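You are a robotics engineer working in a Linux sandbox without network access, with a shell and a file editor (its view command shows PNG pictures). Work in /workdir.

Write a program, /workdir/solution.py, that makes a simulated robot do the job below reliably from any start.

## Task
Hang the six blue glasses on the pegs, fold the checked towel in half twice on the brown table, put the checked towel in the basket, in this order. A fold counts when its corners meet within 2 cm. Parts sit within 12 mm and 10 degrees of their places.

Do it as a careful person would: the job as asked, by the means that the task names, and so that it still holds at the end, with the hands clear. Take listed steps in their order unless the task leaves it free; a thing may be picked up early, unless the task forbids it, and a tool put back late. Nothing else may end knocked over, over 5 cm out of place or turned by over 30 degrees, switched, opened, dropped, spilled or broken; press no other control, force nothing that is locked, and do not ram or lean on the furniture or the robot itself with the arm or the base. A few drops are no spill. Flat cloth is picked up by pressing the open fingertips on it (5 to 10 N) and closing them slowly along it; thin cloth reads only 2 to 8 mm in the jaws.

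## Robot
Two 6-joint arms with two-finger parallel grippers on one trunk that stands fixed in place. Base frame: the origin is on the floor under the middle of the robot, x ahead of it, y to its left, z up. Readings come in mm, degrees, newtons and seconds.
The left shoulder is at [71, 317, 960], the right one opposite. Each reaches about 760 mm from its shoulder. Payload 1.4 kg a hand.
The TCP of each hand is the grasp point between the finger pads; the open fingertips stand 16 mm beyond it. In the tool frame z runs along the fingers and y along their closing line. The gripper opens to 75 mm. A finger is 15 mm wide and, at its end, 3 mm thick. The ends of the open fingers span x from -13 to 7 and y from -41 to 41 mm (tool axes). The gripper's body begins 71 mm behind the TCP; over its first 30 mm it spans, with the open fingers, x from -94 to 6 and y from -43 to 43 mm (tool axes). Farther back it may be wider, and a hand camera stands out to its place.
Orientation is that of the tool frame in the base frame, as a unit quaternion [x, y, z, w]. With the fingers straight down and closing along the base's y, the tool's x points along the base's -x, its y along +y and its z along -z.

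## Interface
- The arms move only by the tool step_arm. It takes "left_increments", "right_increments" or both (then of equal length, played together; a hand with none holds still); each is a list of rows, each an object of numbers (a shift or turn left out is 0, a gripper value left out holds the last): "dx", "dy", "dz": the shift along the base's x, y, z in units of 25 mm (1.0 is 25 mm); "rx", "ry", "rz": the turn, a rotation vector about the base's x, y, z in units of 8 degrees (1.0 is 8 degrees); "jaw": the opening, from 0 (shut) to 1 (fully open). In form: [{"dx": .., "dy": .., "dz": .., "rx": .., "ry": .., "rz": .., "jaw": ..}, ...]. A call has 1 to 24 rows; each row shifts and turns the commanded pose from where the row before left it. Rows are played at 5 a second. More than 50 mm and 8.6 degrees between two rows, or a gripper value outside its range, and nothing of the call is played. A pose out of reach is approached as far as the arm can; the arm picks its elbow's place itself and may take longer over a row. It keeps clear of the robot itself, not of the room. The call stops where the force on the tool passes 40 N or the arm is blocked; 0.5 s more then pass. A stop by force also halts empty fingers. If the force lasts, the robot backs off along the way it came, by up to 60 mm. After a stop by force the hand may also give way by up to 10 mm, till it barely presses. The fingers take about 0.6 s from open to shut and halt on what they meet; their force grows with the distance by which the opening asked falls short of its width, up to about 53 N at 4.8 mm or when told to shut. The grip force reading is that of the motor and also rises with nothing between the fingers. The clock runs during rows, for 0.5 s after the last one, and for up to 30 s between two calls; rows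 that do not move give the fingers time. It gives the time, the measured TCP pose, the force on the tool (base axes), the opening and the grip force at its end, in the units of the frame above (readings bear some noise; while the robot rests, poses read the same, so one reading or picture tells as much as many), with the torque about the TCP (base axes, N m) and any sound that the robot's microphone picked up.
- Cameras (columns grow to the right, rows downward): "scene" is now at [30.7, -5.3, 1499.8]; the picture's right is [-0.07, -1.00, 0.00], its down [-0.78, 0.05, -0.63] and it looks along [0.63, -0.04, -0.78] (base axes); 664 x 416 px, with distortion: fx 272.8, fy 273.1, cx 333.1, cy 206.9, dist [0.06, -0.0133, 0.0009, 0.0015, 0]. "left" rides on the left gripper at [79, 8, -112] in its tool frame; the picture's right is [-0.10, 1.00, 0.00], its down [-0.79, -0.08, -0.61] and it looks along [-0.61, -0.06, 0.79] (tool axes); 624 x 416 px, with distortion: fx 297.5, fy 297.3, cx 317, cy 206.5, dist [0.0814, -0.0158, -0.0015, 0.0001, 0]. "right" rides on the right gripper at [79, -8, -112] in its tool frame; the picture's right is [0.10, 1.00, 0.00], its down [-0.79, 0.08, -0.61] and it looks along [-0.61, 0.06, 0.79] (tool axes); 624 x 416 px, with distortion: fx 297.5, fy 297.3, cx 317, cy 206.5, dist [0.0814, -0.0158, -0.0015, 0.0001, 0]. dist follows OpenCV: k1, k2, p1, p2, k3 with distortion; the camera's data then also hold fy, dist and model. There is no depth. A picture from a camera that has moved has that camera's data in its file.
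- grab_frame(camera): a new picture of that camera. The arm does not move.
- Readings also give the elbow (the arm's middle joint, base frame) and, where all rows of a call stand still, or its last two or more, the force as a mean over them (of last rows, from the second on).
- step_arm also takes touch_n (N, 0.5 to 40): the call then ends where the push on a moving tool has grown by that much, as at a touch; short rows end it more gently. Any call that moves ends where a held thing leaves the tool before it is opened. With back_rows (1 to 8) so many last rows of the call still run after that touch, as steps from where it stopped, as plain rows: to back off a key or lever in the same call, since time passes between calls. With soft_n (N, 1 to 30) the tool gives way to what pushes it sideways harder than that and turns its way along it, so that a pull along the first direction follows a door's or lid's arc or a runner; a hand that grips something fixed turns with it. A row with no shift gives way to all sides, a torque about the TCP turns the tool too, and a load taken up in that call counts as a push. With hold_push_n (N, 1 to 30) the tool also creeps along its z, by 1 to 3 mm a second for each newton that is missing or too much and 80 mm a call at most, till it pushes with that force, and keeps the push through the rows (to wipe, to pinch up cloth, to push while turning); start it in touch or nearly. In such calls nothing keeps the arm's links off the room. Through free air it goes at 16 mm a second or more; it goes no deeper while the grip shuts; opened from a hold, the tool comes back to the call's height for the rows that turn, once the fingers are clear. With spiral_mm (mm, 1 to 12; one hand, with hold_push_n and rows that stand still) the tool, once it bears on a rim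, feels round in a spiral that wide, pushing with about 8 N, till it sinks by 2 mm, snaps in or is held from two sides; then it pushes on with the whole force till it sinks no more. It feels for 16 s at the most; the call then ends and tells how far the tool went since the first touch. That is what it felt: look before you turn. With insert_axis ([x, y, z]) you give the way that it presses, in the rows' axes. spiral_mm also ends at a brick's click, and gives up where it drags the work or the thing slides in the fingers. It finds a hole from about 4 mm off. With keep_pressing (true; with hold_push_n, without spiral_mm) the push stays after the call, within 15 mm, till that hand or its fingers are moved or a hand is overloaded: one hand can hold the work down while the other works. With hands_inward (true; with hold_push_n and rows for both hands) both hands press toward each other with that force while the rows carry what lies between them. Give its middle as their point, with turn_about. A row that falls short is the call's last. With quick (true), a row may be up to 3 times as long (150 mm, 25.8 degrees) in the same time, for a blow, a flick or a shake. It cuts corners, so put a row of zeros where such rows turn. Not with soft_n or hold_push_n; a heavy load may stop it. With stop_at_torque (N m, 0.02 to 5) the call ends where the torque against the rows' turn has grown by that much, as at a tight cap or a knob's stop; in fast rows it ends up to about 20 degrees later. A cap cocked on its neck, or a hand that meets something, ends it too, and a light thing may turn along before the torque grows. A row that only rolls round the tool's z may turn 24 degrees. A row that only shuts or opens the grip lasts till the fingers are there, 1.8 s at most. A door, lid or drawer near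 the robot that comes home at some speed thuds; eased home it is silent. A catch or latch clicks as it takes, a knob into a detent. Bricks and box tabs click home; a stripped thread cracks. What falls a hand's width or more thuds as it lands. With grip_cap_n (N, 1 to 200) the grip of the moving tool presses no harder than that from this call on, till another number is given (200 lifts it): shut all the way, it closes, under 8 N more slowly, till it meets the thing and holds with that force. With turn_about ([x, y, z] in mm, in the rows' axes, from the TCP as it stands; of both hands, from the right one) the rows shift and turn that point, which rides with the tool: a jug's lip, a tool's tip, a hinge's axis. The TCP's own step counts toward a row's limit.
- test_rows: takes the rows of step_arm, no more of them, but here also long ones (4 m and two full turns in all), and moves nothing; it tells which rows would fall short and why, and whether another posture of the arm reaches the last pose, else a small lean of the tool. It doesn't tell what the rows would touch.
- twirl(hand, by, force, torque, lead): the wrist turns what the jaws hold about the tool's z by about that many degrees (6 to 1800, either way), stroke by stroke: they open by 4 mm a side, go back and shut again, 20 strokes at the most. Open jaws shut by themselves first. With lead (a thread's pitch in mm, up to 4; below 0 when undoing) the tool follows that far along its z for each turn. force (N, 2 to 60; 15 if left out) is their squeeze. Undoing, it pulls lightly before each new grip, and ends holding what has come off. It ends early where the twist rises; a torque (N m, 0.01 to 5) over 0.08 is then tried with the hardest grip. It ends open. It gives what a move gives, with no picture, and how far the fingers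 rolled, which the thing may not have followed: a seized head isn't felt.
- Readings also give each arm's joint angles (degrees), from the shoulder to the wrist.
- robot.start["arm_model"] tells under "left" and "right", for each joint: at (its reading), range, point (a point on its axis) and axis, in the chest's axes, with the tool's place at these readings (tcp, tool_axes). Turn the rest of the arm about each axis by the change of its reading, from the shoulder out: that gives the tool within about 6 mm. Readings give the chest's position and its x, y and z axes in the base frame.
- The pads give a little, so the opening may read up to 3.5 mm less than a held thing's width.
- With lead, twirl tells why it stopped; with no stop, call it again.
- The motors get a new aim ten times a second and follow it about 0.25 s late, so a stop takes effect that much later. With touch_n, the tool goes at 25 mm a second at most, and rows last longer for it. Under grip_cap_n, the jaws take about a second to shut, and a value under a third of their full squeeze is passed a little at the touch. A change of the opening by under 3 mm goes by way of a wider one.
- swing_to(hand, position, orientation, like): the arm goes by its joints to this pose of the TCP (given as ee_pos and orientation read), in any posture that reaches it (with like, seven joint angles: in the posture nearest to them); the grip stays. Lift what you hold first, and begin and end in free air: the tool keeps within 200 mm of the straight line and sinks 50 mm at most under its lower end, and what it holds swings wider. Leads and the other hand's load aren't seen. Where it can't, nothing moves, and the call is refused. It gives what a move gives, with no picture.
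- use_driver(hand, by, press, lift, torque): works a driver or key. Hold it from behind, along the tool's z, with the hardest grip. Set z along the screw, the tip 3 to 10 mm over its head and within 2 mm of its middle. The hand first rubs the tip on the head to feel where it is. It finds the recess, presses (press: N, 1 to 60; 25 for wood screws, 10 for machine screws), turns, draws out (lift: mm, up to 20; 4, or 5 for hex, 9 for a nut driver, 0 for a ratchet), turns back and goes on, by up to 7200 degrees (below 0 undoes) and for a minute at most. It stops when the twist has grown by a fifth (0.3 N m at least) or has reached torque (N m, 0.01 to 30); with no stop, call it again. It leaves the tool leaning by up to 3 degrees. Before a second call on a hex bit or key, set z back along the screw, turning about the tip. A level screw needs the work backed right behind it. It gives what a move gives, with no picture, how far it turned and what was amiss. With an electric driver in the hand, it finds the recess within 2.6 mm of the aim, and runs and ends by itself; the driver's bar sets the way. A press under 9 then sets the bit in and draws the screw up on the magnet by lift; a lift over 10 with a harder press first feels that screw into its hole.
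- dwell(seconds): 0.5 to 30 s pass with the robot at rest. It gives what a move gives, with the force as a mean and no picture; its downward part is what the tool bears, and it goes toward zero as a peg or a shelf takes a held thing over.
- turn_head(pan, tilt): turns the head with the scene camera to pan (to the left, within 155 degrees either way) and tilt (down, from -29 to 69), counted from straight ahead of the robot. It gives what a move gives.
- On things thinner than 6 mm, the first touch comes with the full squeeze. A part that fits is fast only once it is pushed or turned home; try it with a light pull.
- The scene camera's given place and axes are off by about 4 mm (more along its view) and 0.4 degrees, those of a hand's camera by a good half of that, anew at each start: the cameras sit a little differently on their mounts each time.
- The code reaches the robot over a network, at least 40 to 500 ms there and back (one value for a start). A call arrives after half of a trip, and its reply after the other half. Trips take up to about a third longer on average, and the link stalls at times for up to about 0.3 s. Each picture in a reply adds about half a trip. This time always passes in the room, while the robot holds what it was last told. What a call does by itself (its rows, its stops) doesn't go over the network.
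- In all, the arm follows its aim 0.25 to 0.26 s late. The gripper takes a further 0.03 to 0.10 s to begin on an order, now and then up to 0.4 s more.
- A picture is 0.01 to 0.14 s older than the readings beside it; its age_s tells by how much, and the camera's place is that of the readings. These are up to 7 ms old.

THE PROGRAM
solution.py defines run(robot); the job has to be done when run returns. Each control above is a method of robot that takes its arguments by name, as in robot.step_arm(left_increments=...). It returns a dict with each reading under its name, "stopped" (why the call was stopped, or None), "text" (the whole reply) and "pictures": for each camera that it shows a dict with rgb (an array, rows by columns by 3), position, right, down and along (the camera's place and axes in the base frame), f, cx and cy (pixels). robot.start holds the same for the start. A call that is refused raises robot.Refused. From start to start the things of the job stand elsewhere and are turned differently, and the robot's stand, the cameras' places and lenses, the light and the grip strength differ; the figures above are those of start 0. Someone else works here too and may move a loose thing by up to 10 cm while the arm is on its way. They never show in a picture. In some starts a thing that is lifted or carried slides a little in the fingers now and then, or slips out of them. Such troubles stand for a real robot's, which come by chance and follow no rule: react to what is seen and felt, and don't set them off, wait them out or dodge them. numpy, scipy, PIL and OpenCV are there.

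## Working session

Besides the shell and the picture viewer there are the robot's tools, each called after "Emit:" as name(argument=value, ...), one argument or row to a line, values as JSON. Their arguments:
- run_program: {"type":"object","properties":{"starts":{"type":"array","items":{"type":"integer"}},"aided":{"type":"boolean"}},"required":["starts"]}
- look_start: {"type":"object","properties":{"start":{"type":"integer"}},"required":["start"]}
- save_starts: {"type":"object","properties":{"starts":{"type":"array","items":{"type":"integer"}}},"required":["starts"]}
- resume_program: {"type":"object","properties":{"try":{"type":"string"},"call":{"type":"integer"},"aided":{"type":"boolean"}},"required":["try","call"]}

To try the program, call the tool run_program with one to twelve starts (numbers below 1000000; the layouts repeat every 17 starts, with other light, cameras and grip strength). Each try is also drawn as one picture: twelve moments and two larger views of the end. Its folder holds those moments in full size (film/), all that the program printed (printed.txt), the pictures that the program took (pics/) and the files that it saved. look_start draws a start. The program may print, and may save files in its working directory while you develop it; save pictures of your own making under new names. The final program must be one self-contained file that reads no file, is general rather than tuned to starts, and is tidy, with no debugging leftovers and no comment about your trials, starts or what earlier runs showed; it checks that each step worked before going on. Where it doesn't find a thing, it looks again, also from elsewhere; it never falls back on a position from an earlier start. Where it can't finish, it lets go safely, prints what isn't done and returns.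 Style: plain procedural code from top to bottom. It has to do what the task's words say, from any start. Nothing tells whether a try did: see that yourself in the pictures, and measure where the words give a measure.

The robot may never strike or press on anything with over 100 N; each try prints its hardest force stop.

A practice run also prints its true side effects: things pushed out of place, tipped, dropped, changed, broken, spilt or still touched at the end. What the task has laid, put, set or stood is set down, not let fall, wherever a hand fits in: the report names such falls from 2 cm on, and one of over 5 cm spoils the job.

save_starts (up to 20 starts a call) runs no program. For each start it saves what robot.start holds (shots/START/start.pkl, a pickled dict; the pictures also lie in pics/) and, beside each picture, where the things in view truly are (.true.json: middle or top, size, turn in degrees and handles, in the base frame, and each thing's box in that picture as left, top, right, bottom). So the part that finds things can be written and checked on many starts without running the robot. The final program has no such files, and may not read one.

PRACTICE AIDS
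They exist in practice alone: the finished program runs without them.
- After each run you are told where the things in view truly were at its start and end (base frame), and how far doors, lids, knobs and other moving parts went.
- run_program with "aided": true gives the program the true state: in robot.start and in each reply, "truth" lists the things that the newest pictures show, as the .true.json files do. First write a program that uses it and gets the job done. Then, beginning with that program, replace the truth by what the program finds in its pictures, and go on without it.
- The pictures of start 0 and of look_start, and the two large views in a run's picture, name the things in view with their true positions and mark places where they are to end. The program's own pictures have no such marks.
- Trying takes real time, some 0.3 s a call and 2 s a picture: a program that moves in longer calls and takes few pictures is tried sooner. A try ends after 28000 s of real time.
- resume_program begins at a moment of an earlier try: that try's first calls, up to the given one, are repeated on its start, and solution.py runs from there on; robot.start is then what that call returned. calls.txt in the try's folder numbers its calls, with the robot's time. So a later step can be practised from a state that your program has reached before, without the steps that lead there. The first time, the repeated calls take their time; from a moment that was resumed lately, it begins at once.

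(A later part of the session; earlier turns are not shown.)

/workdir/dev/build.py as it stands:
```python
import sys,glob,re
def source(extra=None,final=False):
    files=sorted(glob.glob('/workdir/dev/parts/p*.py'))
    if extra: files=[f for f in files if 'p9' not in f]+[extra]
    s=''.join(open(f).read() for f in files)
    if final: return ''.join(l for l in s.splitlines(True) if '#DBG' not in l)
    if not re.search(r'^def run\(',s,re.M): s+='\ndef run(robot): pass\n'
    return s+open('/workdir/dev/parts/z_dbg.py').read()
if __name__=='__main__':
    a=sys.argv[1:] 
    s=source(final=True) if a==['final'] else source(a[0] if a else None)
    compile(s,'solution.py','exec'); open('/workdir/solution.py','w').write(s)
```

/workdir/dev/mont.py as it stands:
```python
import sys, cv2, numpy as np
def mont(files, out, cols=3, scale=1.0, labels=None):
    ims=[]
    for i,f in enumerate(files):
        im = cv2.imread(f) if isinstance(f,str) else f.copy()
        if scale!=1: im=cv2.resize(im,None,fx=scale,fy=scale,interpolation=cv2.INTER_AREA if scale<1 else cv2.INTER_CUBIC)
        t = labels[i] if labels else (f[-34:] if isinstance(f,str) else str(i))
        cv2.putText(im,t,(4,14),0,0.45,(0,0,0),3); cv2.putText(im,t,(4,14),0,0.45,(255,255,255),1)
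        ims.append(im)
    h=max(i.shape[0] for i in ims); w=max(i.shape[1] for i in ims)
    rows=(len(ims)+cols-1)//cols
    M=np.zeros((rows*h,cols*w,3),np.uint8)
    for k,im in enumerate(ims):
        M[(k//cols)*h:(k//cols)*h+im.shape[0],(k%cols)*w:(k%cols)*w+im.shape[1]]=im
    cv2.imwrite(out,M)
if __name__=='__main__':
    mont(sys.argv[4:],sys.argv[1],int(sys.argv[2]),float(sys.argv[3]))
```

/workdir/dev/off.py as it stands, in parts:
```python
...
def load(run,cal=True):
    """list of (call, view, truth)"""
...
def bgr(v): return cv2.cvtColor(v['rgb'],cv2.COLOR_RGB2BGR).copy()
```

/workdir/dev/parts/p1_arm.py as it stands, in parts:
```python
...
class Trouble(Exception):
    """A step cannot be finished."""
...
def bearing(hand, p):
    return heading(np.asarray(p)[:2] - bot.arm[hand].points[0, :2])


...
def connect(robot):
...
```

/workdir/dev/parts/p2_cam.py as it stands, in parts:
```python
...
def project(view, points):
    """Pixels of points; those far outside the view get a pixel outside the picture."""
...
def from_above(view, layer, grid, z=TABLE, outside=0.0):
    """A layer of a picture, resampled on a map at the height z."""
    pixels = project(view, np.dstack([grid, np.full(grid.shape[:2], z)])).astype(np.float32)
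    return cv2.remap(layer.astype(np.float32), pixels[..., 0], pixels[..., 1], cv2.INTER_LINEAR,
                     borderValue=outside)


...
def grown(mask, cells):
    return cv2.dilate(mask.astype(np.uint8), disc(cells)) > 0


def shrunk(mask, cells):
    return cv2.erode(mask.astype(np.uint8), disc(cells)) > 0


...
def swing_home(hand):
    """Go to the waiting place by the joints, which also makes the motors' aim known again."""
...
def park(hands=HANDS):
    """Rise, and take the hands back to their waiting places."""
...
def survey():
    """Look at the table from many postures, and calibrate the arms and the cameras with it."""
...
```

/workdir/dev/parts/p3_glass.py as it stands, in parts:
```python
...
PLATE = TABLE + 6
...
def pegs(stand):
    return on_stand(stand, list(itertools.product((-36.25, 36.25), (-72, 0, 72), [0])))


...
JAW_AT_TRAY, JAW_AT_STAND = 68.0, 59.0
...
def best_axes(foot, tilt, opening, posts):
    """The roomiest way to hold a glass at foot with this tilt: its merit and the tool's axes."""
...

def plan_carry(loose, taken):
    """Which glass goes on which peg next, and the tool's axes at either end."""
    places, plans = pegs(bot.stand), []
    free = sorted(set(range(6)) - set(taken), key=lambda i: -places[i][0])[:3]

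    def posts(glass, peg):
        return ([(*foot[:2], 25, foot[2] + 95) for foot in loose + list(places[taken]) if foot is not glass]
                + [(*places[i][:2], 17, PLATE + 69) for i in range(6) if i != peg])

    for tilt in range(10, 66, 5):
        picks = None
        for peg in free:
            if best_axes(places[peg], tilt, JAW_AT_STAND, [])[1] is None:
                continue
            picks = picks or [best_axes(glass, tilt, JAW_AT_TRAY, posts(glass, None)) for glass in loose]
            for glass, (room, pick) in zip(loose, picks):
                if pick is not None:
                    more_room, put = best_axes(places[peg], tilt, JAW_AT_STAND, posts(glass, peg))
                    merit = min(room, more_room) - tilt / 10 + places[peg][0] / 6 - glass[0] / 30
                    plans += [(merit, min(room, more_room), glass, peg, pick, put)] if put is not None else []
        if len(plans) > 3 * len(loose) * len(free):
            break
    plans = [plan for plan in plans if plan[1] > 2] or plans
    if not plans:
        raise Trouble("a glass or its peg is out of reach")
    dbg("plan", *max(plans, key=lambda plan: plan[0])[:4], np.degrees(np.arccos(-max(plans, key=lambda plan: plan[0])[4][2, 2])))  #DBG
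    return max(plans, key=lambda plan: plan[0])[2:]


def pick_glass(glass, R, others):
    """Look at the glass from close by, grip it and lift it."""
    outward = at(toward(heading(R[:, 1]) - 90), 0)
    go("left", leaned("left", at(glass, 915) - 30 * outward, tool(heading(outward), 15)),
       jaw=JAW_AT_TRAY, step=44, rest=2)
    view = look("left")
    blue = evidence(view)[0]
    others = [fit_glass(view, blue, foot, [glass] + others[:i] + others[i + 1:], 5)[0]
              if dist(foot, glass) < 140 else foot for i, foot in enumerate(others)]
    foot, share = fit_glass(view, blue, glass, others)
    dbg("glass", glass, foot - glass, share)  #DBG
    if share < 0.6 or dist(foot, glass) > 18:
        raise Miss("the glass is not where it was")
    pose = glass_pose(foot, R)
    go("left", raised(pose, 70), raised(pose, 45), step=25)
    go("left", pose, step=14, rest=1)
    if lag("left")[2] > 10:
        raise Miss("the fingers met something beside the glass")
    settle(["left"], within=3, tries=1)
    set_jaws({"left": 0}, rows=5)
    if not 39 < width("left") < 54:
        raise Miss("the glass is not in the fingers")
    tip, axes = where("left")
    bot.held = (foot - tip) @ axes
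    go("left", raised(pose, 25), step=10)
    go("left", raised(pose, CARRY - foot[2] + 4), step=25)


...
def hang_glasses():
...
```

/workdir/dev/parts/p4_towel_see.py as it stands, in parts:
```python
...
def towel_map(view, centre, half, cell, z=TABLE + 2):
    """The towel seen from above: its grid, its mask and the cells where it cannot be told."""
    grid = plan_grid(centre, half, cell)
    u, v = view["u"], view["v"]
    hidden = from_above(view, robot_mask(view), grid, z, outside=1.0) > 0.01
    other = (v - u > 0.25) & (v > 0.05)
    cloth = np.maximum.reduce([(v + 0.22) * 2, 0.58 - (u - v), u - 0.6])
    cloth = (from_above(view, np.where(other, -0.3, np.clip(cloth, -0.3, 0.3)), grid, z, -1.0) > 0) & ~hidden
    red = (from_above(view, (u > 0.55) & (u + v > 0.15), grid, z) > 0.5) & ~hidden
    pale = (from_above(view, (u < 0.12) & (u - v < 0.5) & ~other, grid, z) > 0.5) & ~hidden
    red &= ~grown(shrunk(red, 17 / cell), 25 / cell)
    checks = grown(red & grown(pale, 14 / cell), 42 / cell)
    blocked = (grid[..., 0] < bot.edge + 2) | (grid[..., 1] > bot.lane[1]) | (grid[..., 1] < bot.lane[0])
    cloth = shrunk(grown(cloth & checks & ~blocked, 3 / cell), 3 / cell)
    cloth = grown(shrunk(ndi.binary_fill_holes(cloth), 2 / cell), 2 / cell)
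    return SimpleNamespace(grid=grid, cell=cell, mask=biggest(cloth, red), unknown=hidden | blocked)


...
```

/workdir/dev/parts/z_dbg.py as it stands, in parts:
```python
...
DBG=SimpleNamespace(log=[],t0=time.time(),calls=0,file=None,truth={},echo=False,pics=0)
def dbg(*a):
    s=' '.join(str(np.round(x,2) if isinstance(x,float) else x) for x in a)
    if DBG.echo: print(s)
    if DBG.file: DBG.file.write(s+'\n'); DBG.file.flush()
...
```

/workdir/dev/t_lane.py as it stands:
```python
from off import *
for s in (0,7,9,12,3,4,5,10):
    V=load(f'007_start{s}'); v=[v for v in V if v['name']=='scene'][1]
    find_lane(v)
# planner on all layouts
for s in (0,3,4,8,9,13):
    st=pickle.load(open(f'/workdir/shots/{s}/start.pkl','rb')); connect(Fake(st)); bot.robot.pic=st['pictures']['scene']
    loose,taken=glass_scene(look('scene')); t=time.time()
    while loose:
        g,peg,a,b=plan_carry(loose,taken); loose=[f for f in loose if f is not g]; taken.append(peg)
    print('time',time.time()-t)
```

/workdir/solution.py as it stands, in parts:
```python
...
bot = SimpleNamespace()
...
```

View /workdir/dev/m1.png

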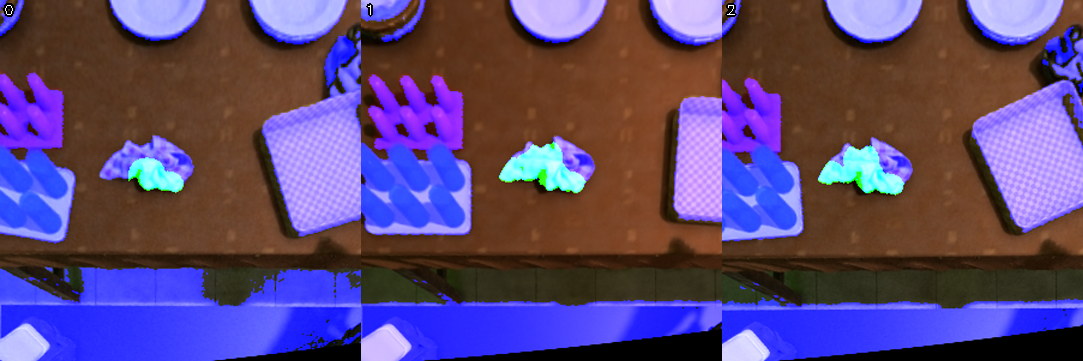

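```bash
cd /workdir/dev; python3 - <<'E'
p='parts/p4_towel_see.py'; s=open(p).read()
s=s.replace("red = (from_above(view, (u > 0.55) & (u + v > 0.15), grid, z) > 0.5) & ~hidden",
"red = (from_above(view, (u > 0.24) & ((v > -0.19) | (u > 0.55)) & (u + v > 0.1), grid, z) > 0.5) & ~hidden")
s=s.replace("red &= ~grown(shrunk(red, 17 / cell), 25 / cell)","red &= ~grown(shrunk(red, 24 / cell), 32 / cell)")
s=s.replace("checks = grown(red & grown(pale, 14 / cell), 42 / cell)","checks = grown(red & grown(pale, 16 / cell), 48 / cell)")
open(p,'w').write(s)
p='parts/p3_glass.py'; s=open(p).read()
a=s.index("def plan_carry"); b=s.index("def pick_glass")
s=s[:a]+'''def plan_carry(loose, taken):
    """Which glass goes on which peg next, and the tool's axes at either end."""
    places, plans = pegs(bot.stand), []
    outer = np.sign(bearing("left", bot.stand))
    peg = max(set(range(6)) - set(taken), key=lambda i: 4 * places[i][0] + outer * places[i][1])

    def posts(glass):
        return ([(*foot[:2], 25, foot[2] + 95) for foot in loose + list(places[taken]) if foot is not glass]
                + [(*places[i][:2], 17, PLATE + 69) for i in range(6) if i != peg])

    tilts = [tilt for tilt in range(15, 66, 5) if best_axes(places[peg], tilt, JAW_AT_STAND, [])[1] is not None]
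    for tilt, glass in itertools.product(tilts[:4], loose):
        room, pick = best_axes(glass, tilt, JAW_AT_TRAY, posts(glass))
        more_room, put = best_axes(places[peg], tilt, JAW_AT_STAND, posts(glass))
        if pick is not None and put is not None:
            merit = min(room, more_room) + (room + more_room) / 4 - tilt / 5 - glass[0] / 30 + outer * glass[1] / 60
            plans.append((merit, glass, peg, pick, put))
            if merit >= max(plan[0] for plan in plans): best = (room, more_room, tilt, peg, glass)  #DBG
    if not plans:
        raise Trouble("a glass or its peg is out of reach")
    dbg("plan", *best)  #DBG
    return max(plans, key=lambda plan: plan[0])[1:]


'''+s[b:]
open(p,'w').write(s)
E
python3 t_lane.py | cut -c1-100
```

```text
lane 317.0 347.0 (np.float64(-147.0), np.float64(307.0))
lane 317.0 347.0 (np.float64(-273.0), np.float64(220.0))
lane 185.0 320.0 (np.float64(-141.0), np.float64(244.0))
lane 218.0 320.0 (np.float64(-237.0), np.float64(214.0))
lane 311.0 341.0 (np.float64(-117.0), np.float64(292.0))
lane 260.0 320.0 (np.float64(-285.0), np.float64(148.0))
lane 317.0 347.0 (np.float64(-168.0), np.float64(307.0))
lane 311.0 341.0 (np.float64(-159.0), np.float64(205.0))
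scene: stand [653.  454.5  -1.6] 0.86 taken [] loose [[411.0, 462.0], [396.0, 376.0], [481.0, 360.0]
plan 16.0 7.2 55 5 [396.4 376.4 754. ]
plan 16.0 8.06 50 4 [411.  462.4 754. ]
plan 16.0 8.12 45 3 [422.4 544.7 754. ]
plan 12.44 11.79 40 2 [510.1 530.  754. ]
plan 16.0 9.96 35 1 [480.6 360.1 754. ]
plan 16.0 10.8 30 0 [494.  445.8 754. ]
time 0.767580509185791
scene: stand [650.6 465.3   0.3] 0.85 taken [] loose [[404.0, 432.0], [411.0, 345.0], [397.0, 518.0]
plan 12.25 13.33 60 5 [396.6 518.5 754. ]
plan 13.33 7.88 50 4 [404.1 432.1 754. ]
plan 16.0 7.52 50 3 [411.5 344.6 754. ]
plan 12.25 12.03 40 2 [484.7 523.7 754. ]
plan 13.33 9.49 35 1 [489.6 436.1 754. ]
plan 16.0 9.41 30 0 [496.3 348.1 754. ]
time 0.7678203582763672
scene: stand [599.9 314.1   0.1] 0.85 taken [] loose [[359.0, 301.0], [367.0, 385.0], [349.0, 213.0]
plan 12.25 14.12 35 5 [366.6 384.7 754. ]
plan 14.33 9.09 40 4 [358.7 301.1 754. ]
plan 16.0 7.6 35 3 [349.3 213.  754. ]
plan 12.63 14.97 20 2 [454.9 375.9 754. ]
plan 13.33 12.25 20 1 [444.4 289.7 754. ]
plan 16.0 10.78 20 0 [435.3 202.  754. ]
time 0.6663303375244141
scene: stand [549.7 514.9   0.3] 0.86 taken [] loose [[310.0, 506.0], [397.0, 496.0], [390.0, 410.0]
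plan 15.17 12.85 40 5 [316.8 592.3 754. ]
plan 14.33 12.91 35 4 [309.8 506.4 754. ]
plan 16.0 12.41 30 3 [302.3 418.2 754. ]
plan 15.17 16.0 25 2 [405.6 584.1 754. ]
plan 14.33 14.33 15 1 [397.5 496.4 754. ]
plan 16.0 13.19 15 0 [389.6 409.8 754. ]
time 0.6485860347747803
scene: stand [492.4 403.3   0.4] 0.85 taken [] loose [[252.0, 380.0], [247.0, 293.0], [335.0, 287.0]
plan 15.17 15.17 15 5 [256.4 465.5 754. ]
plan 14.33 13.33 15 4 [252.3 380.4 754. ]
plan 16.0 12.25 15 3 [247.  292.7 754. ]
plan 14.33 15.39 15 2 [345.5 461.1 754. ]
plan 13.33 13.33 15 1 [340.3 374.8 754. ]
plan 16.0 12.18 15 0 [335.1 286.5 754. ]
time 0.5552253723144531
scene: stand [656.5 311.8   0.1] 0.84 taken [] loose [[414.0, 225.0], [414.0, 313.0], [413.0, 400.0]
plan 13.33 13.33 50 5 [413.1 399.6 754. ]
plan 14.33 7.57 45 4 [414.5 313.1 754. ]
plan 16.0 6.69 50 3 [414.  224.7 754. ]
plan 13.33 14.83 30 2 [501.8 398.7 754. ]
plan 13.33 9.73 35 1 [500.7 223.7 754. ]
plan 16.0 7.91 35 0 [500.6 310.9 754. ]
time 0.7667534351348877
```

```bash
cd /workdir/dev; cat > e5.py <<'E'

def run(robot):
    connect(robot)
    survey(); park()
    if int(robot.start['pictures']['scene']['f']*10)%2: swing_home('left'); swing_home('right')
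    try: hang_glasses(); print('glasses done')
    except Trouble as t: print(t)
E
python3 build.py e5.py
```

```text
(no output)
```

Emit:
run_program(
  starts=[0,1,3,4,5,8,9,10,13,14],
)

```text
start 0: the program ran to its end; ended at 242 s after 157 calls; force stops 0; side effects: none; picture: runs/008_start0/film.png
truly, at the start (base frame, mm): 
truly, at the end (base frame, mm): blue glass middle [609.0, 534.0, 805.0], turned -167.0 degrees; blue glass middle [610.0, 386.0, 805.0], turned -78.0 degrees; blue glass middle [613.0, 455.0, 805.0], turned -60.0 degrees; blue glass middle [681.0, 531.0, 805.0], turned -134.0 degrees; blue glass middle [682.0, 459.0, 805.0], turned -67.0 degrees; blue glass middle [687.0, 392.0, 805.0], turned -19.0 degrees; checked towel middle [521.0, 118.0, 774.0], its own corners [[510.0, 139.0, 751.0], [525.0, 23.0, 763.0], [530.0, 114.0, 813.0], [509.0, 256.0, 751.0]], 21% lying open; brown table top [695.0, -144.0, 750.0], turned -90.0 degrees; towel basket top [519.0, -303.0, 754.0], turned -73.0 degrees; draining tray middle [450.0, 458.0, 755.0], turned -99.0 degrees; basket middle [519.0, -303.0, 775.0], turned -73.0 degrees
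glasses done

start 1: the program ran to its end; ended at 222 s after 161 calls; force stops 0; side effects: none; picture: runs/008_start1/film.png
truly, at the start (base frame, mm): 
truly, at the end (base frame, mm): blue glass middle [513.0, 537.0, 805.0], turned -119.0 degrees; blue glass middle [513.0, 465.0, 805.0], turned -105.0 degrees; blue glass middle [510.0, 387.0, 805.0], turned -56.0 degrees; blue glass middle [588.0, 529.0, 805.0], turned -117.0 degrees; blue glass middle [586.0, 458.0, 805.0], turned -74.0 degrees; blue glass middle [585.0, 389.0, 805.0], turned -60.0 degrees; checked towel middle [421.0, 118.0, 774.0], its own corners [[410.0, 139.0, 751.0], [425.0, 23.0, 763.0], [430.0, 114.0, 813.0], [409.0, 256.0, 751.0]], 21% lying open; brown table top [595.0, -144.0, 750.0], turned -90.0 degrees; towel basket top [458.0, -267.0, 754.0], turned -101.0 degrees; draining tray middle [358.0, 436.0, 755.0], turned -89.0 degrees; basket middle [458.0, -267.0, 775.0], turned -101.0 degrees; glass stand middle [550.0, 460.0, 787.0], turned -90.0 degrees; tumbler middle [560.0, -525.0, 796.0], turned -90.0 degrees; tumbler middle [572.0, -618.0, 796.0], turned -90.0 degrees
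glasses done

start 3: the program ran to its end; ended at 251 s after 153 calls; force stops 0; side effects: none; picture: runs/008_start3/film.png
truly, at the start (base frame, mm): blue glass middle [490.0, 521.0, 801.0], turned -86.0 degrees; blue glass middle [496.0, 434.0, 801.0], turned -86.0 degrees; blue glass middle [502.0, 346.0, 801.0], turned -86.0 degrees; blue glass middle [400.0, 515.0, 801.0], turned -86.0 degrees; blue glass middle [406.0, 427.0, 801.0], turned -86.0 degrees; blue glass middle [412.0, 340.0, 801.0], turned -86.0 degrees; checked towel middle [521.0, 118.0, 774.0], its own corners [[510.0, 139.0, 751.0], [525.0, 23.0, 763.0], [530.0, 114.0, 813.0], [509.0, 256.0, 751.0]], 21% lying open; brown table top [695.0, -144.0, 750.0], turned -90.0 degrees; towel basket top [538.0, -289.0, 754.0], turned -66.0 degrees; draining tray middle [451.0, 430.0, 755.0], turned -86.0 degrees; basket middle [538.0, -289.0, 775.0], turned -66.0 degrees
truly, at the end (base frame, mm): blue glass middle [611.0, 529.0, 805.0], turned -66.0 degrees; blue glass middle [612.0, 461.0, 805.0], turned -46.0 degrees; blue glass middle [612.0, 387.0, 805.0], turned -50.0 degrees; blue glass middle [683.0, 530.0, 805.0], turned -86.0 degrees; blue glass middle [684.0, 460.0, 805.0], turned -52.0 degrees; blue glass middle [684.0, 383.0, 805.0], turned -63.0 degrees; checked towel middle [521.0, 118.0, 774.0], its own corners [[510.0, 139.0, 751.0], [525.0, 23.0, 763.0], [530.0, 114.0, 813.0], [509.0, 256.0, 751.0]], 21% lying open; brown table top [695.0, -144.0, 750.0], turned -90.0 degrees; towel basket top [538.0, -289.0, 754.0], turned -66.0 degrees; draining tray middle [451.0, 430.0, 755.0], turned -86.0 degrees; basket middle [538.0, -289.0, 775.0], turned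 -66.0 degrees
glasses done

start 4: the program ran to its end; ended at 224 s after 152 calls; force stops 0; side effects: none; picture: runs/008_start4/film.png
truly, at the start (base frame, mm): blue glass middle [458.0, 373.0, 801.0], turned -97.0 degrees; blue glass middle [447.0, 286.0, 801.0], turned -97.0 degrees; blue glass middle [437.0, 199.0, 801.0], turned -97.0 degrees; blue glass middle [368.0, 384.0, 801.0], turned -97.0 degrees; blue glass middle [358.0, 297.0, 801.0], turned -97.0 degrees; blue glass middle [347.0, 210.0, 801.0], turned -97.0 degrees; checked towel middle [471.0, -32.0, 774.0], its own corners [[460.0, -11.0, 751.0], [474.0, -127.0, 763.0], [480.0, -36.0, 813.0], [459.0, 106.0, 751.0]], 21% lying open; towel basket top [440.0, -409.0, 754.0], turned -89.0 degrees; draining tray middle [403.0, 292.0, 755.0], turned -97.0 degrees; basket middle [440.0, -409.0, 775.0], turned -89.0 degrees
truly, at the end (base frame, mm): blue glass middle [558.0, 383.0, 805.0], turned -139.0 degrees; blue glass middle [563.0, 311.0, 805.0], turned -18.0 degrees; blue glass middle [560.0, 234.0, 805.0], turned -43.0 degrees; blue glass middle [633.0, 380.0, 805.0], turned -69.0 degrees; blue glass middle [635.0, 310.0, 805.0], turned -32.0 degrees; blue glass middle [632.0, 238.0, 805.0], turned -54.0 degrees; checked towel middle [471.0, -32.0, 774.0], its own corners [[460.0, -11.0, 751.0], [474.0, -127.0, 763.0], [480.0, -36.0, 813.0], [459.0, 106.0, 751.0]], 21% lying open; brown table top [645.0, -294.0, 750.0], turned -90.0 degrees; towel basket top [440.0, -409.0, 754.0], turned -89.0 degrees; basket middle [440.0, -409.0, 775.0], turned -89.0 degrees; draining tray middle [403.0, 292.0, 755.0], turned -97.0 degrees; glass stand middle [600.0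, 310.0, 787.0], turned -90.0 degrees
glasses done

start 5: the program ran to its end; ended at 223 s after 157 calls; force stops 0; side effects: none; picture: runs/008_start5/film.png
truly, at the start (base frame, mm): blue glass middle [493.0, 536.0, 801.0], turned -87.0 degrees; blue glass middle [497.0, 449.0, 801.0], turned -87.0 degrees; blue glass middle [502.0, 361.0, 801.0], turned -87.0 degrees; blue glass middle [403.0, 532.0, 801.0], turned -87.0 degrees; blue glass middle [408.0, 444.0, 801.0], turned -87.0 degrees; blue glass middle [412.0, 356.0, 801.0], turned -87.0 degrees; checked towel middle [521.0, 118.0, 774.0], its own corners [[510.0, 139.0, 751.0], [525.0, 23.0, 763.0], [530.0, 114.0, 813.0], [509.0, 256.0, 751.0]], 21% lying open; brown table top [695.0, -144.0, 750.0], turned -90.0 degrees; towel basket top [541.0, -297.0, 754.0], turned -89.0 degrees; draining tray middle [452.0, 446.0, 755.0], turned -87.0 degrees
truly, at the end (base frame, mm): blue glass middle [493.0, 536.0, 801.0], turned -87.0 degrees; blue glass middle [493.0, 469.0, 801.0], turned -93.0 degrees; blue glass middle [682.0, 383.0, 805.0], turned -99.0 degrees; blue glass middle [684.0, 529.0, 805.0], turned -57.0 degrees; blue glass middle [534.0, 404.0, 785.0], turned -123.0 degrees; blue glass middle [683.0, 460.0, 805.0], turned -71.0 degrees; checked towel middle [521.0, 118.0, 774.0], its own corners [[510.0, 139.0, 751.0], [525.0, 23.0, 763.0], [530.0, 114.0, 813.0], [509.0, 256.0, 751.0]], 21% lying open; brown table top [695.0, -144.0, 750.0], turned -90.0 degrees; towel basket top [541.0, -297.0, 754.0], turned -89.0 degrees; draining tray middle [452.0, 446.0, 755.0], turned -87.0 degrees; glass stand middle [648.0, 459.0, 787.0], turned -89.0 degrees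; basket middle [541.0, -297.0, 775.0], turned -89.0 degrees
not all glasses hang on their pegs

start 8: the program ran to its end; ended at 262 s after 150 calls; force stops 0; side effects: none; picture: runs/008_start8/film.png
truly, at the start (base frame, mm): 
truly, at the end (base frame, mm): blue glass middle [513.0, 579.0, 805.0], turned -104.0 degrees; blue glass middle [510.0, 507.0, 805.0], turned -91.0 degrees; blue glass middle [510.0, 435.0, 805.0], turned -65.0 degrees; blue glass middle [583.0, 581.0, 805.0], turned -116.0 degrees; blue glass middle [582.0, 508.0, 805.0], turned -91.0 degrees; blue glass middle [584.0, 436.0, 805.0], turned -79.0 degrees; checked towel middle [421.0, 168.0, 774.0], its own corners [[410.0, 189.0, 751.0], [425.0, 73.0, 763.0], [430.0, 164.0, 813.0], [409.0, 306.0, 751.0]], 21% lying open; brown table top [595.0, -94.0, 750.0], turned -90.0 degrees; towel basket top [389.0, -245.0, 754.0], turned -90.0 degrees; draining tray middle [355.0, 498.0, 755.0], turned -95.0 degrees; basket middle [389.0, -245.0, 775.0], turned -90.0 degrees; tumbler middle [560.0, -475.0, 796.0], turned -90.0 degrees; glass stand middle [549.0, 510.0, 787.0], turned -90.0 degrees; tumbler middle [572.0, -568.0, 796.0], turned -90.0 degrees
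glasses done

start 9: the program ran to its end; ended at 231 s after 145 calls; force stops 0; side effects: none; picture: runs/008_start9/film.png
truly, at the start (base frame, mm): 
truly, at the end (base frame, mm): blue glass middle [354.0, 468.0, 801.0], turned -94.0 degrees; blue glass middle [349.0, 381.0, 801.0], turned -94.0 degrees; blue glass middle [343.0, 293.0, 801.0], turned -94.0 degrees; blue glass middle [536.0, 482.0, 805.0], turned -114.0 degrees; blue glass middle [531.0, 408.0, 805.0], turned -92.0 degrees; blue glass middle [253.0, 298.0, 801.0], turned -94.0 degrees; checked towel middle [371.0, 68.0, 774.0], its own corners [[360.0, 89.0, 751.0], [374.0, -27.0, 763.0], [380.0, 64.0, 813.0], [359.0, 206.0, 751.0]], 21% lying open; brown table top [546.0, -193.0, 750.0], turned -90.0 degrees; towel basket top [380.0, -275.0, 754.0], turned -95.0 degrees; draining tray middle [304.0, 383.0, 755.0], turned -94.0 degrees; basket middle [380.0, -275.0, 775.0], turned -95.0 degrees; glass stand middle [500.0, 410.0, 787.0], turned -90.0 degrees; tumbler middle [510.0, -575.0, 796.0], turned -90.0 degrees; tumbler middle [522.0, -668.0, 796.0], turned -90.0 degrees
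not all glasses hang on their pegs

start 10: the program ran to its end; ended at 236 s after 151 calls; force stops 0; side effects: none; picture: runs/008_start10/film.png
truly, at the start (base frame, mm): blue glass middle [491.0, 435.0, 801.0], turned -86.0 degrees; blue glass middle [497.0, 347.0, 801.0], turned -86.0 degrees; blue glass middle [503.0, 260.0, 801.0], turned -86.0 degrees; blue glass middle [401.0, 429.0, 801.0], turned -86.0 degrees; blue glass middle [407.0, 341.0, 801.0], turned -86.0 degrees; blue glass middle [413.0, 254.0, 801.0], turned -86.0 degrees; checked towel middle [521.0, 18.0, 774.0], its own corners [[510.0, 39.0, 751.0], [524.0, -77.0, 763.0], [530.0, 14.0, 813.0], [509.0, 156.0, 751.0]], 21% lying open; brown table top [695.0, -244.0, 750.0], turned -90.0 degrees; towel basket top [529.0, -326.0, 754.0], turned -68.0 degrees; draining tray middle [452.0, 344.0, 755.0], turned -86.0 degrees
truly, at the end (base frame, mm): blue glass middle [614.0, 429.0, 805.0], turned -78.0 degrees; blue glass middle [615.0, 355.0, 805.0], turned -47.0 degrees; blue glass middle [613.0, 286.0, 805.0], turned -37.0 degrees; blue glass middle [689.0, 431.0, 805.0], turned -94.0 degrees; blue glass middle [689.0, 359.0, 805.0], turned -52.0 degrees; blue glass middle [688.0, 284.0, 805.0], turned -47.0 degrees; checked towel middle [521.0, 18.0, 774.0], its own corners [[510.0, 39.0, 751.0], [524.0, -77.0, 763.0], [530.0, 14.0, 813.0], [509.0, 156.0, 751.0]], 21% lying open; brown table top [695.0, -244.0, 750.0], turned -90.0 degrees; towel basket top [529.0, -326.0, 754.0], turned -68.0 degrees; draining tray middle [452.0, 344.0, 755.0], turned -86.0 degrees; basket middle [529.0, -326.0, 775.0], turned -68.0 degrees
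glasses done

start 13: the program ran to its end; ended at 231 s after 151 calls; force stops 0; side effects: none; picture: runs/008_start13/film.png
truly, at the start (base frame, mm): 
truly, at the end (base frame, mm): blue glass middle [610.0, 384.0, 805.0], turned -71.0 degrees; blue glass middle [611.0, 238.0, 805.0], turned -66.0 degrees; blue glass middle [610.0, 307.0, 805.0], turned -66.0 degrees; blue glass middle [684.0, 383.0, 805.0], turned -98.0 degrees; blue glass middle [682.0, 307.0, 805.0], turned -52.0 degrees; blue glass middle [681.0, 236.0, 805.0], turned -54.0 degrees; checked towel middle [521.0, -32.0, 774.0], its own corners [[510.0, -11.0, 751.0], [524.0, -127.0, 763.0], [530.0, -36.0, 813.0], [509.0, 106.0, 751.0]], 21% lying open; brown table top [696.0, -293.0, 750.0], turned -90.0 degrees; towel basket top [512.0, -413.0, 754.0], turned -77.0 degrees; draining tray middle [455.0, 310.0, 755.0], turned -90.0 degrees; basket middle [512.0, -413.0, 775.0], turned -77.0 degrees
glasses done

start 14: the program ran to its end; ended at 272 s after 148 calls; force stops 0; side effects: none; picture: runs/008_start14/film.png
truly, at the start (base frame, mm): 
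truly, at the end (base frame, mm): blue glass middle [510.0, 434.0, 805.0], turned -121.0 degrees; blue glass middle [511.0, 360.0, 805.0], turned -32.0 degrees; blue glass middle [512.0, 283.0, 805.0], turned -40.0 degrees; blue glass middle [583.0, 434.0, 805.0], turned -158.0 degrees; blue glass middle [583.0, 359.0, 805.0], turned -22.0 degrees; blue glass middle [586.0, 283.0, 805.0], turned -40.0 degrees; checked towel middle [421.0, 18.0, 774.0], its own corners [[410.0, 39.0, 751.0], [424.0, -77.0, 763.0], [430.0, 14.0, 813.0], [409.0, 156.0, 751.0]], 21% lying open; brown table top [595.0, -244.0, 750.0], turned -90.0 degrees; towel basket top [422.0, -387.0, 754.0], turned -96.0 degrees; draining tray middle [358.0, 350.0, 755.0], turned -92.0 degrees; basket middle [422.0, -387.0, 775.0], turned -96.0 degrees; glass stand middle [550.0, 360.0, 787.0], turned -90.0 degrees; tumbler middle [560.0, -625.0, 796.0], turned -90.0 degrees
glasses done
```

```bash
cd /workdir; for s in 5 9; do echo == $s; grep -v "^   \[" runs/008_start$s/log.txt | cut -c1-170 | tail -n +4 | head -44; done; echo; grep -c MISS runs/008_*/log.txt; grep -h "END" runs/008_*/log.txt | tr '\n' ' '
```

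```text
== 5
scene: stand [646.2 457.7  -0.3] 0.85 taken [] loose [[404.0, 441.0], [409.0, 354.0], [494.0, 357.0], [398.0, 526.0], [489.0, 443.0], [486.0, 530.0]]
plan 12.25 9.45 50 5 [397.7 525.9 754. ]
glass [397.7 525.9 754. ] [0.4 3.1 0. ] 0.83
held [ 3.4 -0.6 -0.1 -0.4] 0.84
stand [ 1.7  1.6 -0.2] 0.68
scene: stand [644.2 456.8   1.2] 0.83 taken [5] loose [[405.0, 442.0], [409.0, 354.0], [494.0, 356.0], [490.0, 444.0], [486.0, 530.0]]
plan 13.33 8.76 45 4 [404.8 442.1 754. ]
glass [404.8 442.1 754. ] [-1.1 -0.   0. ] 0.83
MISS stopped in row 4 (left hand): the held thing left the tool; the commanded pose is now the measured one
swing
scene: stand [644.2 456.8   1.2] 0.83 taken [5] loose [[489.0, 443.0], [486.0, 530.0], [494.0, 356.0], [409.0, 354.0], [430.0, 444.0]]
plan 16.0 8.76 45 4 [409.  353.6 754. ]
glass [409.  353.6 754. ] [-1.   0.3  0. ] 0.83
held [ 5.6 -2.2 -0.3 -0.4] 0.85
stand [1.1 1.9 0.2] 0.58
scene: stand [644.2 456.8   1.2] 0.8 taken [4, 5] loose [[430.0, 444.0], [495.0, 357.0], [489.0, 444.0], [486.0, 530.0]]
plan 15.17 7.97 45 3 [429.6 443.7 754. ]
glass [429.6 443.7 754. ] [-0.4  0.3  0. ] 0.79
MISS stopped in row 9 (left hand): the held thing left the tool; the commanded pose is now the measured one
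swing
scene: stand [644.2 456.8   1.2] 0.76 taken [4, 5] loose [[489.0, 462.0], [498.0, 352.0], [485.0, 530.0], [533.0, 412.0]]
plan 13.33 7.97 45 3 [497.7 352.4 754. ]
glass [497.7 352.4 754. ] [ 1. -1.  0.] 0.82
held [ 4.2 -1.8 -0.9 -0.4] 0.86
stand [ -4.1 -10.    0.7] 0.38
scene: stand [642.4 455.8   0.4] 0.76 taken [3, 4, 5] loose [[486.0, 530.0], [487.0, 464.0], [493.0, 398.0]]
plan 5.01 8.19 40 2 [492.9 398.  754. ]
glass [492.9 398.  754. ] [ 9.6 -7.6  0. ] 0.2
MISS the glass is not where it was
scene: stand [642.4 455.8   0.4] 0.76 taken [3, 4, 5] loose [[486.0, 530.0], [487.0, 464.0], [493.0, 398.0]]
plan 5.42 8.19 40 2 [492.9 398.  754. ]
glass [492.9 398.  754. ] [11.  -7.2  0. ] 0.19
MISS the glass is not where it was
scene: stand [643.3 456.2   1.1] 0.76 taken [3, 4, 5] loose [[486.0, 530.0], [487.0, 464.0], [493.0, 398.0]]
plan 5.4 8.29 40 2 [492.9 398.  754. ]
glass [492.9 398.  754. ] [ 9.9 -8.1  0. ] 0.19
MISS the glass is not where it was
scene: stand [642.3 455.8   0.3] 0.76 taken [3, 4, 5] loose [[486.0, 530.0], [487.0, 464.0], [493.0, 398.0]]
plan 5.41 8.17 40 2 [492.9 398.  754. ]
glass [492.9 398.  754. ] [11.  -6.1  0. ] 0.2
MISS the glass is not where it was
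scene: stand [642.2 455.5   0.2] 0.76 taken [3, 4, 5] loose [[486.0, 530.0], [487.0, 464.0], [493.0, 398.0]]
plan 5.42 8.16 40 2 [492.9 398.  754. ]
glass [492.9 398.  754. ] [11.2 -7.7  0. ] 0.21
== 9
scene: stand [498.4 409.3  -0.3] 0.86 taken [] loose [[258.0, 386.0], [253.0, 298.0], [347.0, 380.0], [341.0, 293.0], [352.0, 467.0], [262.0, 472.0]]
plan 15.17 15.17 20 5 [261.6 472.1 754. ]
glass [261.6 472.1 754. ] [3.3 0.7 0. ] 0.85
held [ 0.6  1.2  3.1 -0.4] 0.85
stand [ 4.  -0.7  0.1] 0.78
scene: stand [498.3 409.3  -0.3] 0.85 taken [5] loose [[258.0, 386.0], [253.0, 298.0], [341.0, 293.0], [346.0, 380.0], [352.0, 467.0]]
plan 14.33 13.33 15 4 [257.8 385.8 754. ]
glass [257.8 385.8 754. ] [ 1.2 -0.2  0. ] 0.85
held [ 1.4  1.5  2.3 -1.8] 0.84
stand [ 0.7 -1.   1.2] 0.78
scene: stand [497.9 409.2  -0.2] 0.82 taken [4, 5] loose [[253.0, 298.0], [341.0, 293.0], [346.0, 380.0], [352.0, 467.0]]
plan 16.0 12.25 15 3 [252.7 298.3 754. ]
MISS an arm fell short of its pose
swing
scene: stand [497.9 409.2  -0.2] 0.82 taken [4, 5] loose [[253.0, 298.0], [346.0, 380.0], [341.0, 293.0], [352.0, 467.0]]
plan 16.0 12.25 15 3 [252.6 298.3 754. ]
glass [252.6 298.3 754. ] [-0.3  1.1  0. ] 0.83
MISS an arm fell short of its pose
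swing
scene: stand [497.9 409.2  -0.2] 0.82 taken [4, 5] loose [[253.0, 298.0], [341.0, 293.0], [346.0, 380.0], [352.0, 467.0]]
plan 16.0 12.25 15 3 [252.7 298.3 754. ]
glass [252.7 298.3 754. ] [-0.1  0.9  0. ] 0.83
MISS an arm fell short of its pose
swing
scene: stand [497.9 409.2  -0.2] 0.82 taken [4, 5] loose [[253.0, 298.0], [341.0, 293.0], [346.0, 380.0], [352.0, 467.0]]
plan 16.0 12.25 15 3 [252.6 298.2 754. ]
glass [252.6 298.2 754. ] [-0.1  0.7  0. ] 0.83
MISS an arm fell short of its pose
swing
scene: stand [497.9 409.2  -0.2] 0.82 taken [4, 5] loose [[253.0, 298.0], [341.0, 293.0], [346.0, 380.0], [352.0, 467.0]]
plan 16.0 12.25 15 3 [252.6 298.1 754. ]
glass [252.6 298.1 754. ] [-0.3  1.   0. ] 0.83
MISS an arm fell short of its pose
swing
scene: stand [497.9 409.2  -0.2] 0.82 taken [4, 5] loose [[253.0, 298.0], [346.0, 380.0], [341.0, 293.0], [352.0, 467.0]]
plan 16.0 12.25 15 3 [252.7 298.3 754. ]
glass [252.7 298.3 754. ] [-0.2  0.6  0. ] 0.83
MISS an arm fell short of its pose
swing
scene: stand [498.  409.5  -0. ] 0.82 taken [4, 5] loose [[253.0, 298.0], [347.0, 380.0], [341.0, 293.0], [352.0, 467.0]]
plan 16.0 12.25 15 3 [252.7 298.3 754. ]
glass [252.7 298.3 754. ] [0.1 0.9 0. ] 0.83
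MISS an arm fell short of its pose
swing

runs/008_start0/log.txt:2
runs/008_start1/log.txt:1
runs/008_start10/log.txt:0
runs/008_start13/log.txt:0
runs/008_start14/log.txt:0
runs/008_start3/log.txt:0
runs/008_start4/log.txt:0
runs/008_start5/log.txt:11
runs/008_start8/log.txt:0
runs/008_start9/log.txt:12
END real 377.79 END real 351.11 END real 350.79 END real 327.8 END real 404.54 END real 347.31 END real 328.61 END real 323.62 END real 398.41 END real 311.53 
```

```bash
cd /workdir; grep -B12 -m2 MISS runs/008_start5/log.txt | cut -c1-250; echo; grep -B3 -A3 -m2 MISS runs/008_start9/log.txt | cut -c1-330; grep -h MISS runs/008_start[01]/log.txt; grep -A14 -m1 "^held" runs/008_start3/log.txt | cut -c1-200
```

```text
   [48] t=64.2 real=106   l:[ 248.8  431.2 1002.7] off[-1.2  1.2  2.7] rot[ 0.7 -0.9 -0.3] held[ 0.3  0.   0.7  1.3 -0.4 -0.1] F[1.3, 0.3, 0.9] w59.2/0.1
   [49] look scene
scene: stand [644.2 456.8   1.2] 0.83 taken [5] loose [[405.0, 442.0], [409.0, 354.0], [494.0, 356.0], [490.0, 444.0], [486.0, 530.0]]
plan 13.33 8.76 45 4 [404.8 442.1 754. ]
   [50] t=67.6 real=112   l:[374.2 448.4 914.4] off[-1.   1.3 -0.6] rot[-0.2  0.1 -0.1] held[ 0.6  0.9 -1.   0.7 -0.6 -0.5] F[-3.2, -0.3, -1.7] w68.2/0.1
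   [51] look left
glass [404.8 442.1 754. ] [-1.1 -0.   0. ] 0.83
   [52] t=69.7 real=115   l:[406.4 437.3 848. ] off[-5.7 -3.4 -4.2] rot[-1.   1.3  0.4] held[-0.2  0.9  0.7 -2.1 -0.8  0.4] F[0.5, -0.1, 0.9] w68.2/0.0
   [53] t=71.3 real=117   l:[410.  439.3 806.2] off[-2.1 -1.4 -1. ] rot[-0.6  0.3  0.2] held[-0.1  1.1  0.8 -1.2 -0.5  0.5] F[0.4, -0.7, 1.7] w68.2/0.0
   [54] t=73.2 real=120   l:[411.  439.9 806.8] off[-1.1 -0.8 -0.4] rot[-0.4  0.   0.2] held[-0.1  1.1  0.8 -0.9 -0.5  0.5] F[-0.3, 0.3, 2.4] w50.9/54.7
   [55] t=74.4 real=123   l:[409.  439.4 830.4] off[-3.1 -1.3 -1.8] rot[-0.8  0.5  0.3] held[ 0.  -1.  -1.2  0.5 -0.5  0.5] F[-0.6, -1.1, -3.5] w50.9/55.0
   [56] t=76.5 real=126 stopped in row 4 (left hand): the held thing left the tool; the commanded pose is now the measured one  l:[411.5 440.9 927.2] off[-0.5  0.2  2. ] rot[-0.5  0.1  0.4] held[ 0.  -0.9 -0.6  0.4 -0.5  0.4] F[0.5, -0.4, -1.2] w0.0/
MISS stopped in row 4 (left hand): the held thing left the tool; the commanded pose is now the measured one
--
scene: stand [644.2 456.8   1.2] 0.8 taken [4, 5] loose [[430.0, 444.0], [495.0, 357.0], [489.0, 444.0], [486.0, 530.0]]
plan 15.17 7.97 45 3 [429.6 443.7 754. ]
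   [82] t=116.3 real=183   l:[400.9 437.2 913.7] off[ 0.7 -0.6 -1.3] rot[ 0.  -0.1 -0.7] held[ 0.1  0.9 -1.2  0.5 -0.6 -0.3] F[-2.4, -1.0, -0.8] w68.5/0.1
   [83] look left
glass [429.6 443.7 754. ] [-0.4  0.3  0. ] 0.79
   [84] t=118.4 real=186   l:[432.2 442.  848.3] off[-5.3 -3.6 -3.9] rot[-0.8  1.2  0.3] held[-0.3  1.1  0.7 -2.1 -0.8  0.3] F[-1.4, -0.1, 1.2] w68.5/0.1
   [85] t=120.0 real=187   l:[435.6 443.1 806. ] off[-1.9 -2.5 -1.2] rot[-0.6  0.3  0.3] held[-0.3  1.1  0.8 -1.3 -0.7  0.2] F[0.2, -1.0, 2.2] w68.5/0.0
   [86] t=121.2 real=189   l:[440.1 445.3 809.3] off[ 2.6 -0.3  2.1] rot[-0.4 -0.4  0.2] held[-0.4  1.2 -0.4 -1.5 -0.5  0.3] F[-2.0, -2.2, 0.9] w68.5/0.0
   [87] t=123.1 real=192   l:[440.6 446.3 809.5] off[3.1 0.7 2.2] rot[-0.3 -0.5  0.3] held[-0.3  1.1 -0.3 -1.4 -0.5  0.3] F[-1.5, -1.2, 1.1] w50.9/55.1
   [88] t=124.3 real=194   l:[435.3 443.1 829.3] off[-2.2 -2.5 -2.9] rot[-0.8  0.4  0.2] held[-0.2 -1.1 -1.3  0.9 -0.5  0.2] F[0.1, 0.2, -3.0] w50.9/54.3
   [89] t=125.7 real=197   l:[437.7 444.5 922.9] off[ 0.2 -1.1 -2.3] rot[-0.4 -0.4  0.3] held[-0.2 -0.9 -1.8  2.1 -0.6  0.2] F[1.0, -0.2, -3.7] w50.9/54.8
   [90] t=128.0 real=200 stopped in row 9 (left hand): the held thing left the tool; the commanded pose is now the measured one  l:[617.  366.9 916.8] off[-22.8   4.1 -10.5] rot[-0.3  1.2 -2.3] held[  1.3   6.  -11.3   5.7   3.2   3.4] F[1.8, -0.8, -
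MISS stopped in row 9 (left hand): the held thing left the tool; the commanded pose is now the measured one

scene: stand [497.9 409.2  -0.2] 0.82 taken [4, 5] loose [[253.0, 298.0], [341.0, 293.0], [346.0, 380.0], [352.0, 467.0]]
plan 16.0 12.25 15 3 [252.7 298.3 754. ]
   [71] t=117.9 real=178  left hand out of reach, approached as far as the arm can: row 5 (row 5: the arm would meet the robot's body; s l:[221.7 302.5 915.4] off[-1.   4.   0.4] rot[0.2 0.2 0.7] held[ 1.3  0.9  1.1 -1.3  0.6  1.3] F[0.1, 0.3, 1.4] w67.7/0.0
MISS an arm fell short of its pose
   [72] t=119.6 real=180   l:[223.8 302.2 914.6] off[ 2.1 -0.3 -0.8] rot[ 0.1 -0.3  0.6] held[ 1.1  0.7  1.  -0.7  0.3  0.5] F[0.1, -0.3, 0.5] w67.7/0.0
   [73] t=121.9 real=182   l:[ 251.3  432.2 1000. ] off[ 1.3  2.2 -0. ] rot[-0.3  0.   0.6] held[ 0.2  0.3 -0.5  1.  -0.6  0.6] F[-0.7, -1.6, -3.7] w67.7/0.2
swing
--
   [77] look left
glass [252.6 298.3 754. ] [-0.3  1.1  0. ] 0.83
   [78] t=128.3 real=190  left hand out of reach, approached as far as the arm can: row 1 (row 1: the arm would meet the robot's body; s l:[224.7 298.3 914.7] off[-25.1  -1.1  64.1] rot[ 0.1 -0.3  0.6] held[ -0.5  12.    9.8 -20.5   0.2  -1.1] F[0.0, 0.9, 2.0] w67.7/0.0
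MISS an arm fell short of its pose
   [79] t=130.0 real=192   l:[225.5 298.  914.1] off[ 0.8 -0.3 -0.6] rot[-0.  -0.1 -0.1] held[-0.3  4.8  3.3 -6.7  0.3 -0.5] F[-0.2, 1.7, 1.8] w67.7/0.1
   [80] t=132.2 real=194   l:[ 240.4  430.3 1018.4] off[-9.6  0.3 18.4] rot[-0.4  0.   0.3] held[ 1.7  1.4  3.2 -3.9  0.2  2.3] F[-0.7, -1.1, -2.0] w67.7/0.1
swing
MISS the glass is not in the fingers
MISS the glass does not go down over its peg
MISS the glass is not in the fingers
held [ 0.9 -0.1 -0.1 -0.8] 0.85
stand [-3.5  3.   0.1] 0.46
   [42] t=64.4 real=89   l:[682.5 534.1 885. ] off[ -5.   -1.  -12.1] rot[-0.8  1.8  0.6] held[ 0.2  0.8 -0.  -1.5  0.2  0.5] F[1.3, 1.6, -0.1] w49.9/49.6
   [43] t=65.8 real=91   l:[690.1 536.8 901.7] off[2.6 1.7 4.7] rot[ 0.4 -0.5  0.6] held[ 0.1 -0.8 -0.2 -1.3 -1.2  0.4] F[-3.5, -1.9, -2.9] w49.9/49.8
   [44] t=67.2 real=93   l:[689.7 534.  899.8] off[ 2.1 -1.1  2.8] rot[-0.2 -0.4 -0.1] held[ 0.1 -1.   1.5 -1.5 -1.   0.4] F[3.0, 2.4, -0.1] w49.9/50.0
   [45] look left
   [46] t=69.4 real=98   l:[683.9 532.4 853.8] off[-3.6 -2.8 -4.3] rot[-0.8  0.7 -0. ] held[ 0.2  1.3 -0.1 -1.1 -0.5  0.5] F[0.8, 1.2, 0.9] w49.9/50.0
   [47] t=71.4 real=101   l:[687.4 533.8 812.4] off[-0.1 -1.3  3.3] rot[-0.3 -0.3 -0.1] held[ 0.2  1.5  0.5 -0.8 -0.4  0.5] F[0.1, -0.2, 1.3] w49.9/50.0
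   [48] t=73.2 real=103   l:[686.6 533.3 807.8] off[-0.9 -1.8 -1.3] rot[-0.5  0.  -0.1] held[ 0.2  1.1  0.4 -0.6 -0.4  0.4] F[-3.1, -2.4, 0.7] w58.6/0.0
   [49] t=74.8 real=105   l:[686.6 533.4 836.1] off[-0.9 -1.8 -7.9] rot[-0.7  0.4 -0.1] held[ 0.2 -1.7 -1.1  1.3 -0.4  0.4] F[-0.9, -0.1, -0.4] w58.6/0.0
   [50] t=76.2 real=107   l:[691.4 534.8 891.1] off[ 3.9 -0.3 -3. ] rot[-0.2 -0.6 -0. ] held[ 0.1 -1.8 -0.6  2.2 -0.5  0.4] F[-0.4, -0.8, -1.3] w58.6/0.1
   [51] t=79.8 real=110   l:[ 250.5  428.7 1000.3] off[ 0.5 -1.3  0.3] rot[ 0.4 -0.8  0. ] held[-0.5 -0.1  0.3  1.6  0.7  0.6] F[1.3, -0.9, 0.9] w58.6/0.0
   [52] look scene
scene: stand [640.3 460.6  -0.2] 0.83 taken [5] loose [[397.0, 428.0], [404.0, 340.0], [481.0, 430.0], [489.0, 345.0], [477.0, 519.0]]
plan 13.33 9.01 45 4 [397.  428.1 754. ]
```

```bash
cd /workdir/dev; python3 - <<'E'
from off import *
V=load('008_start5'); V=[v for v in V if 28<v['call']<100]
ims=[];l=[]
for v in V[:16]:
    im=bgr(v)
    if v['name']=='scene':
        c=project(v,[550,440,800]).astype(int); im=cv2.resize(im[c[1]-60:c[1]+70,c[0]-100:c[0]+95],(624,416),interpolation=cv2.INTER_CUBIC)
    ims.append(im); l.append(f"{v['call']} {v['name']}")
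mont(ims,'m1.png',4,0.6,l)
E
```

```text
(no output)
```

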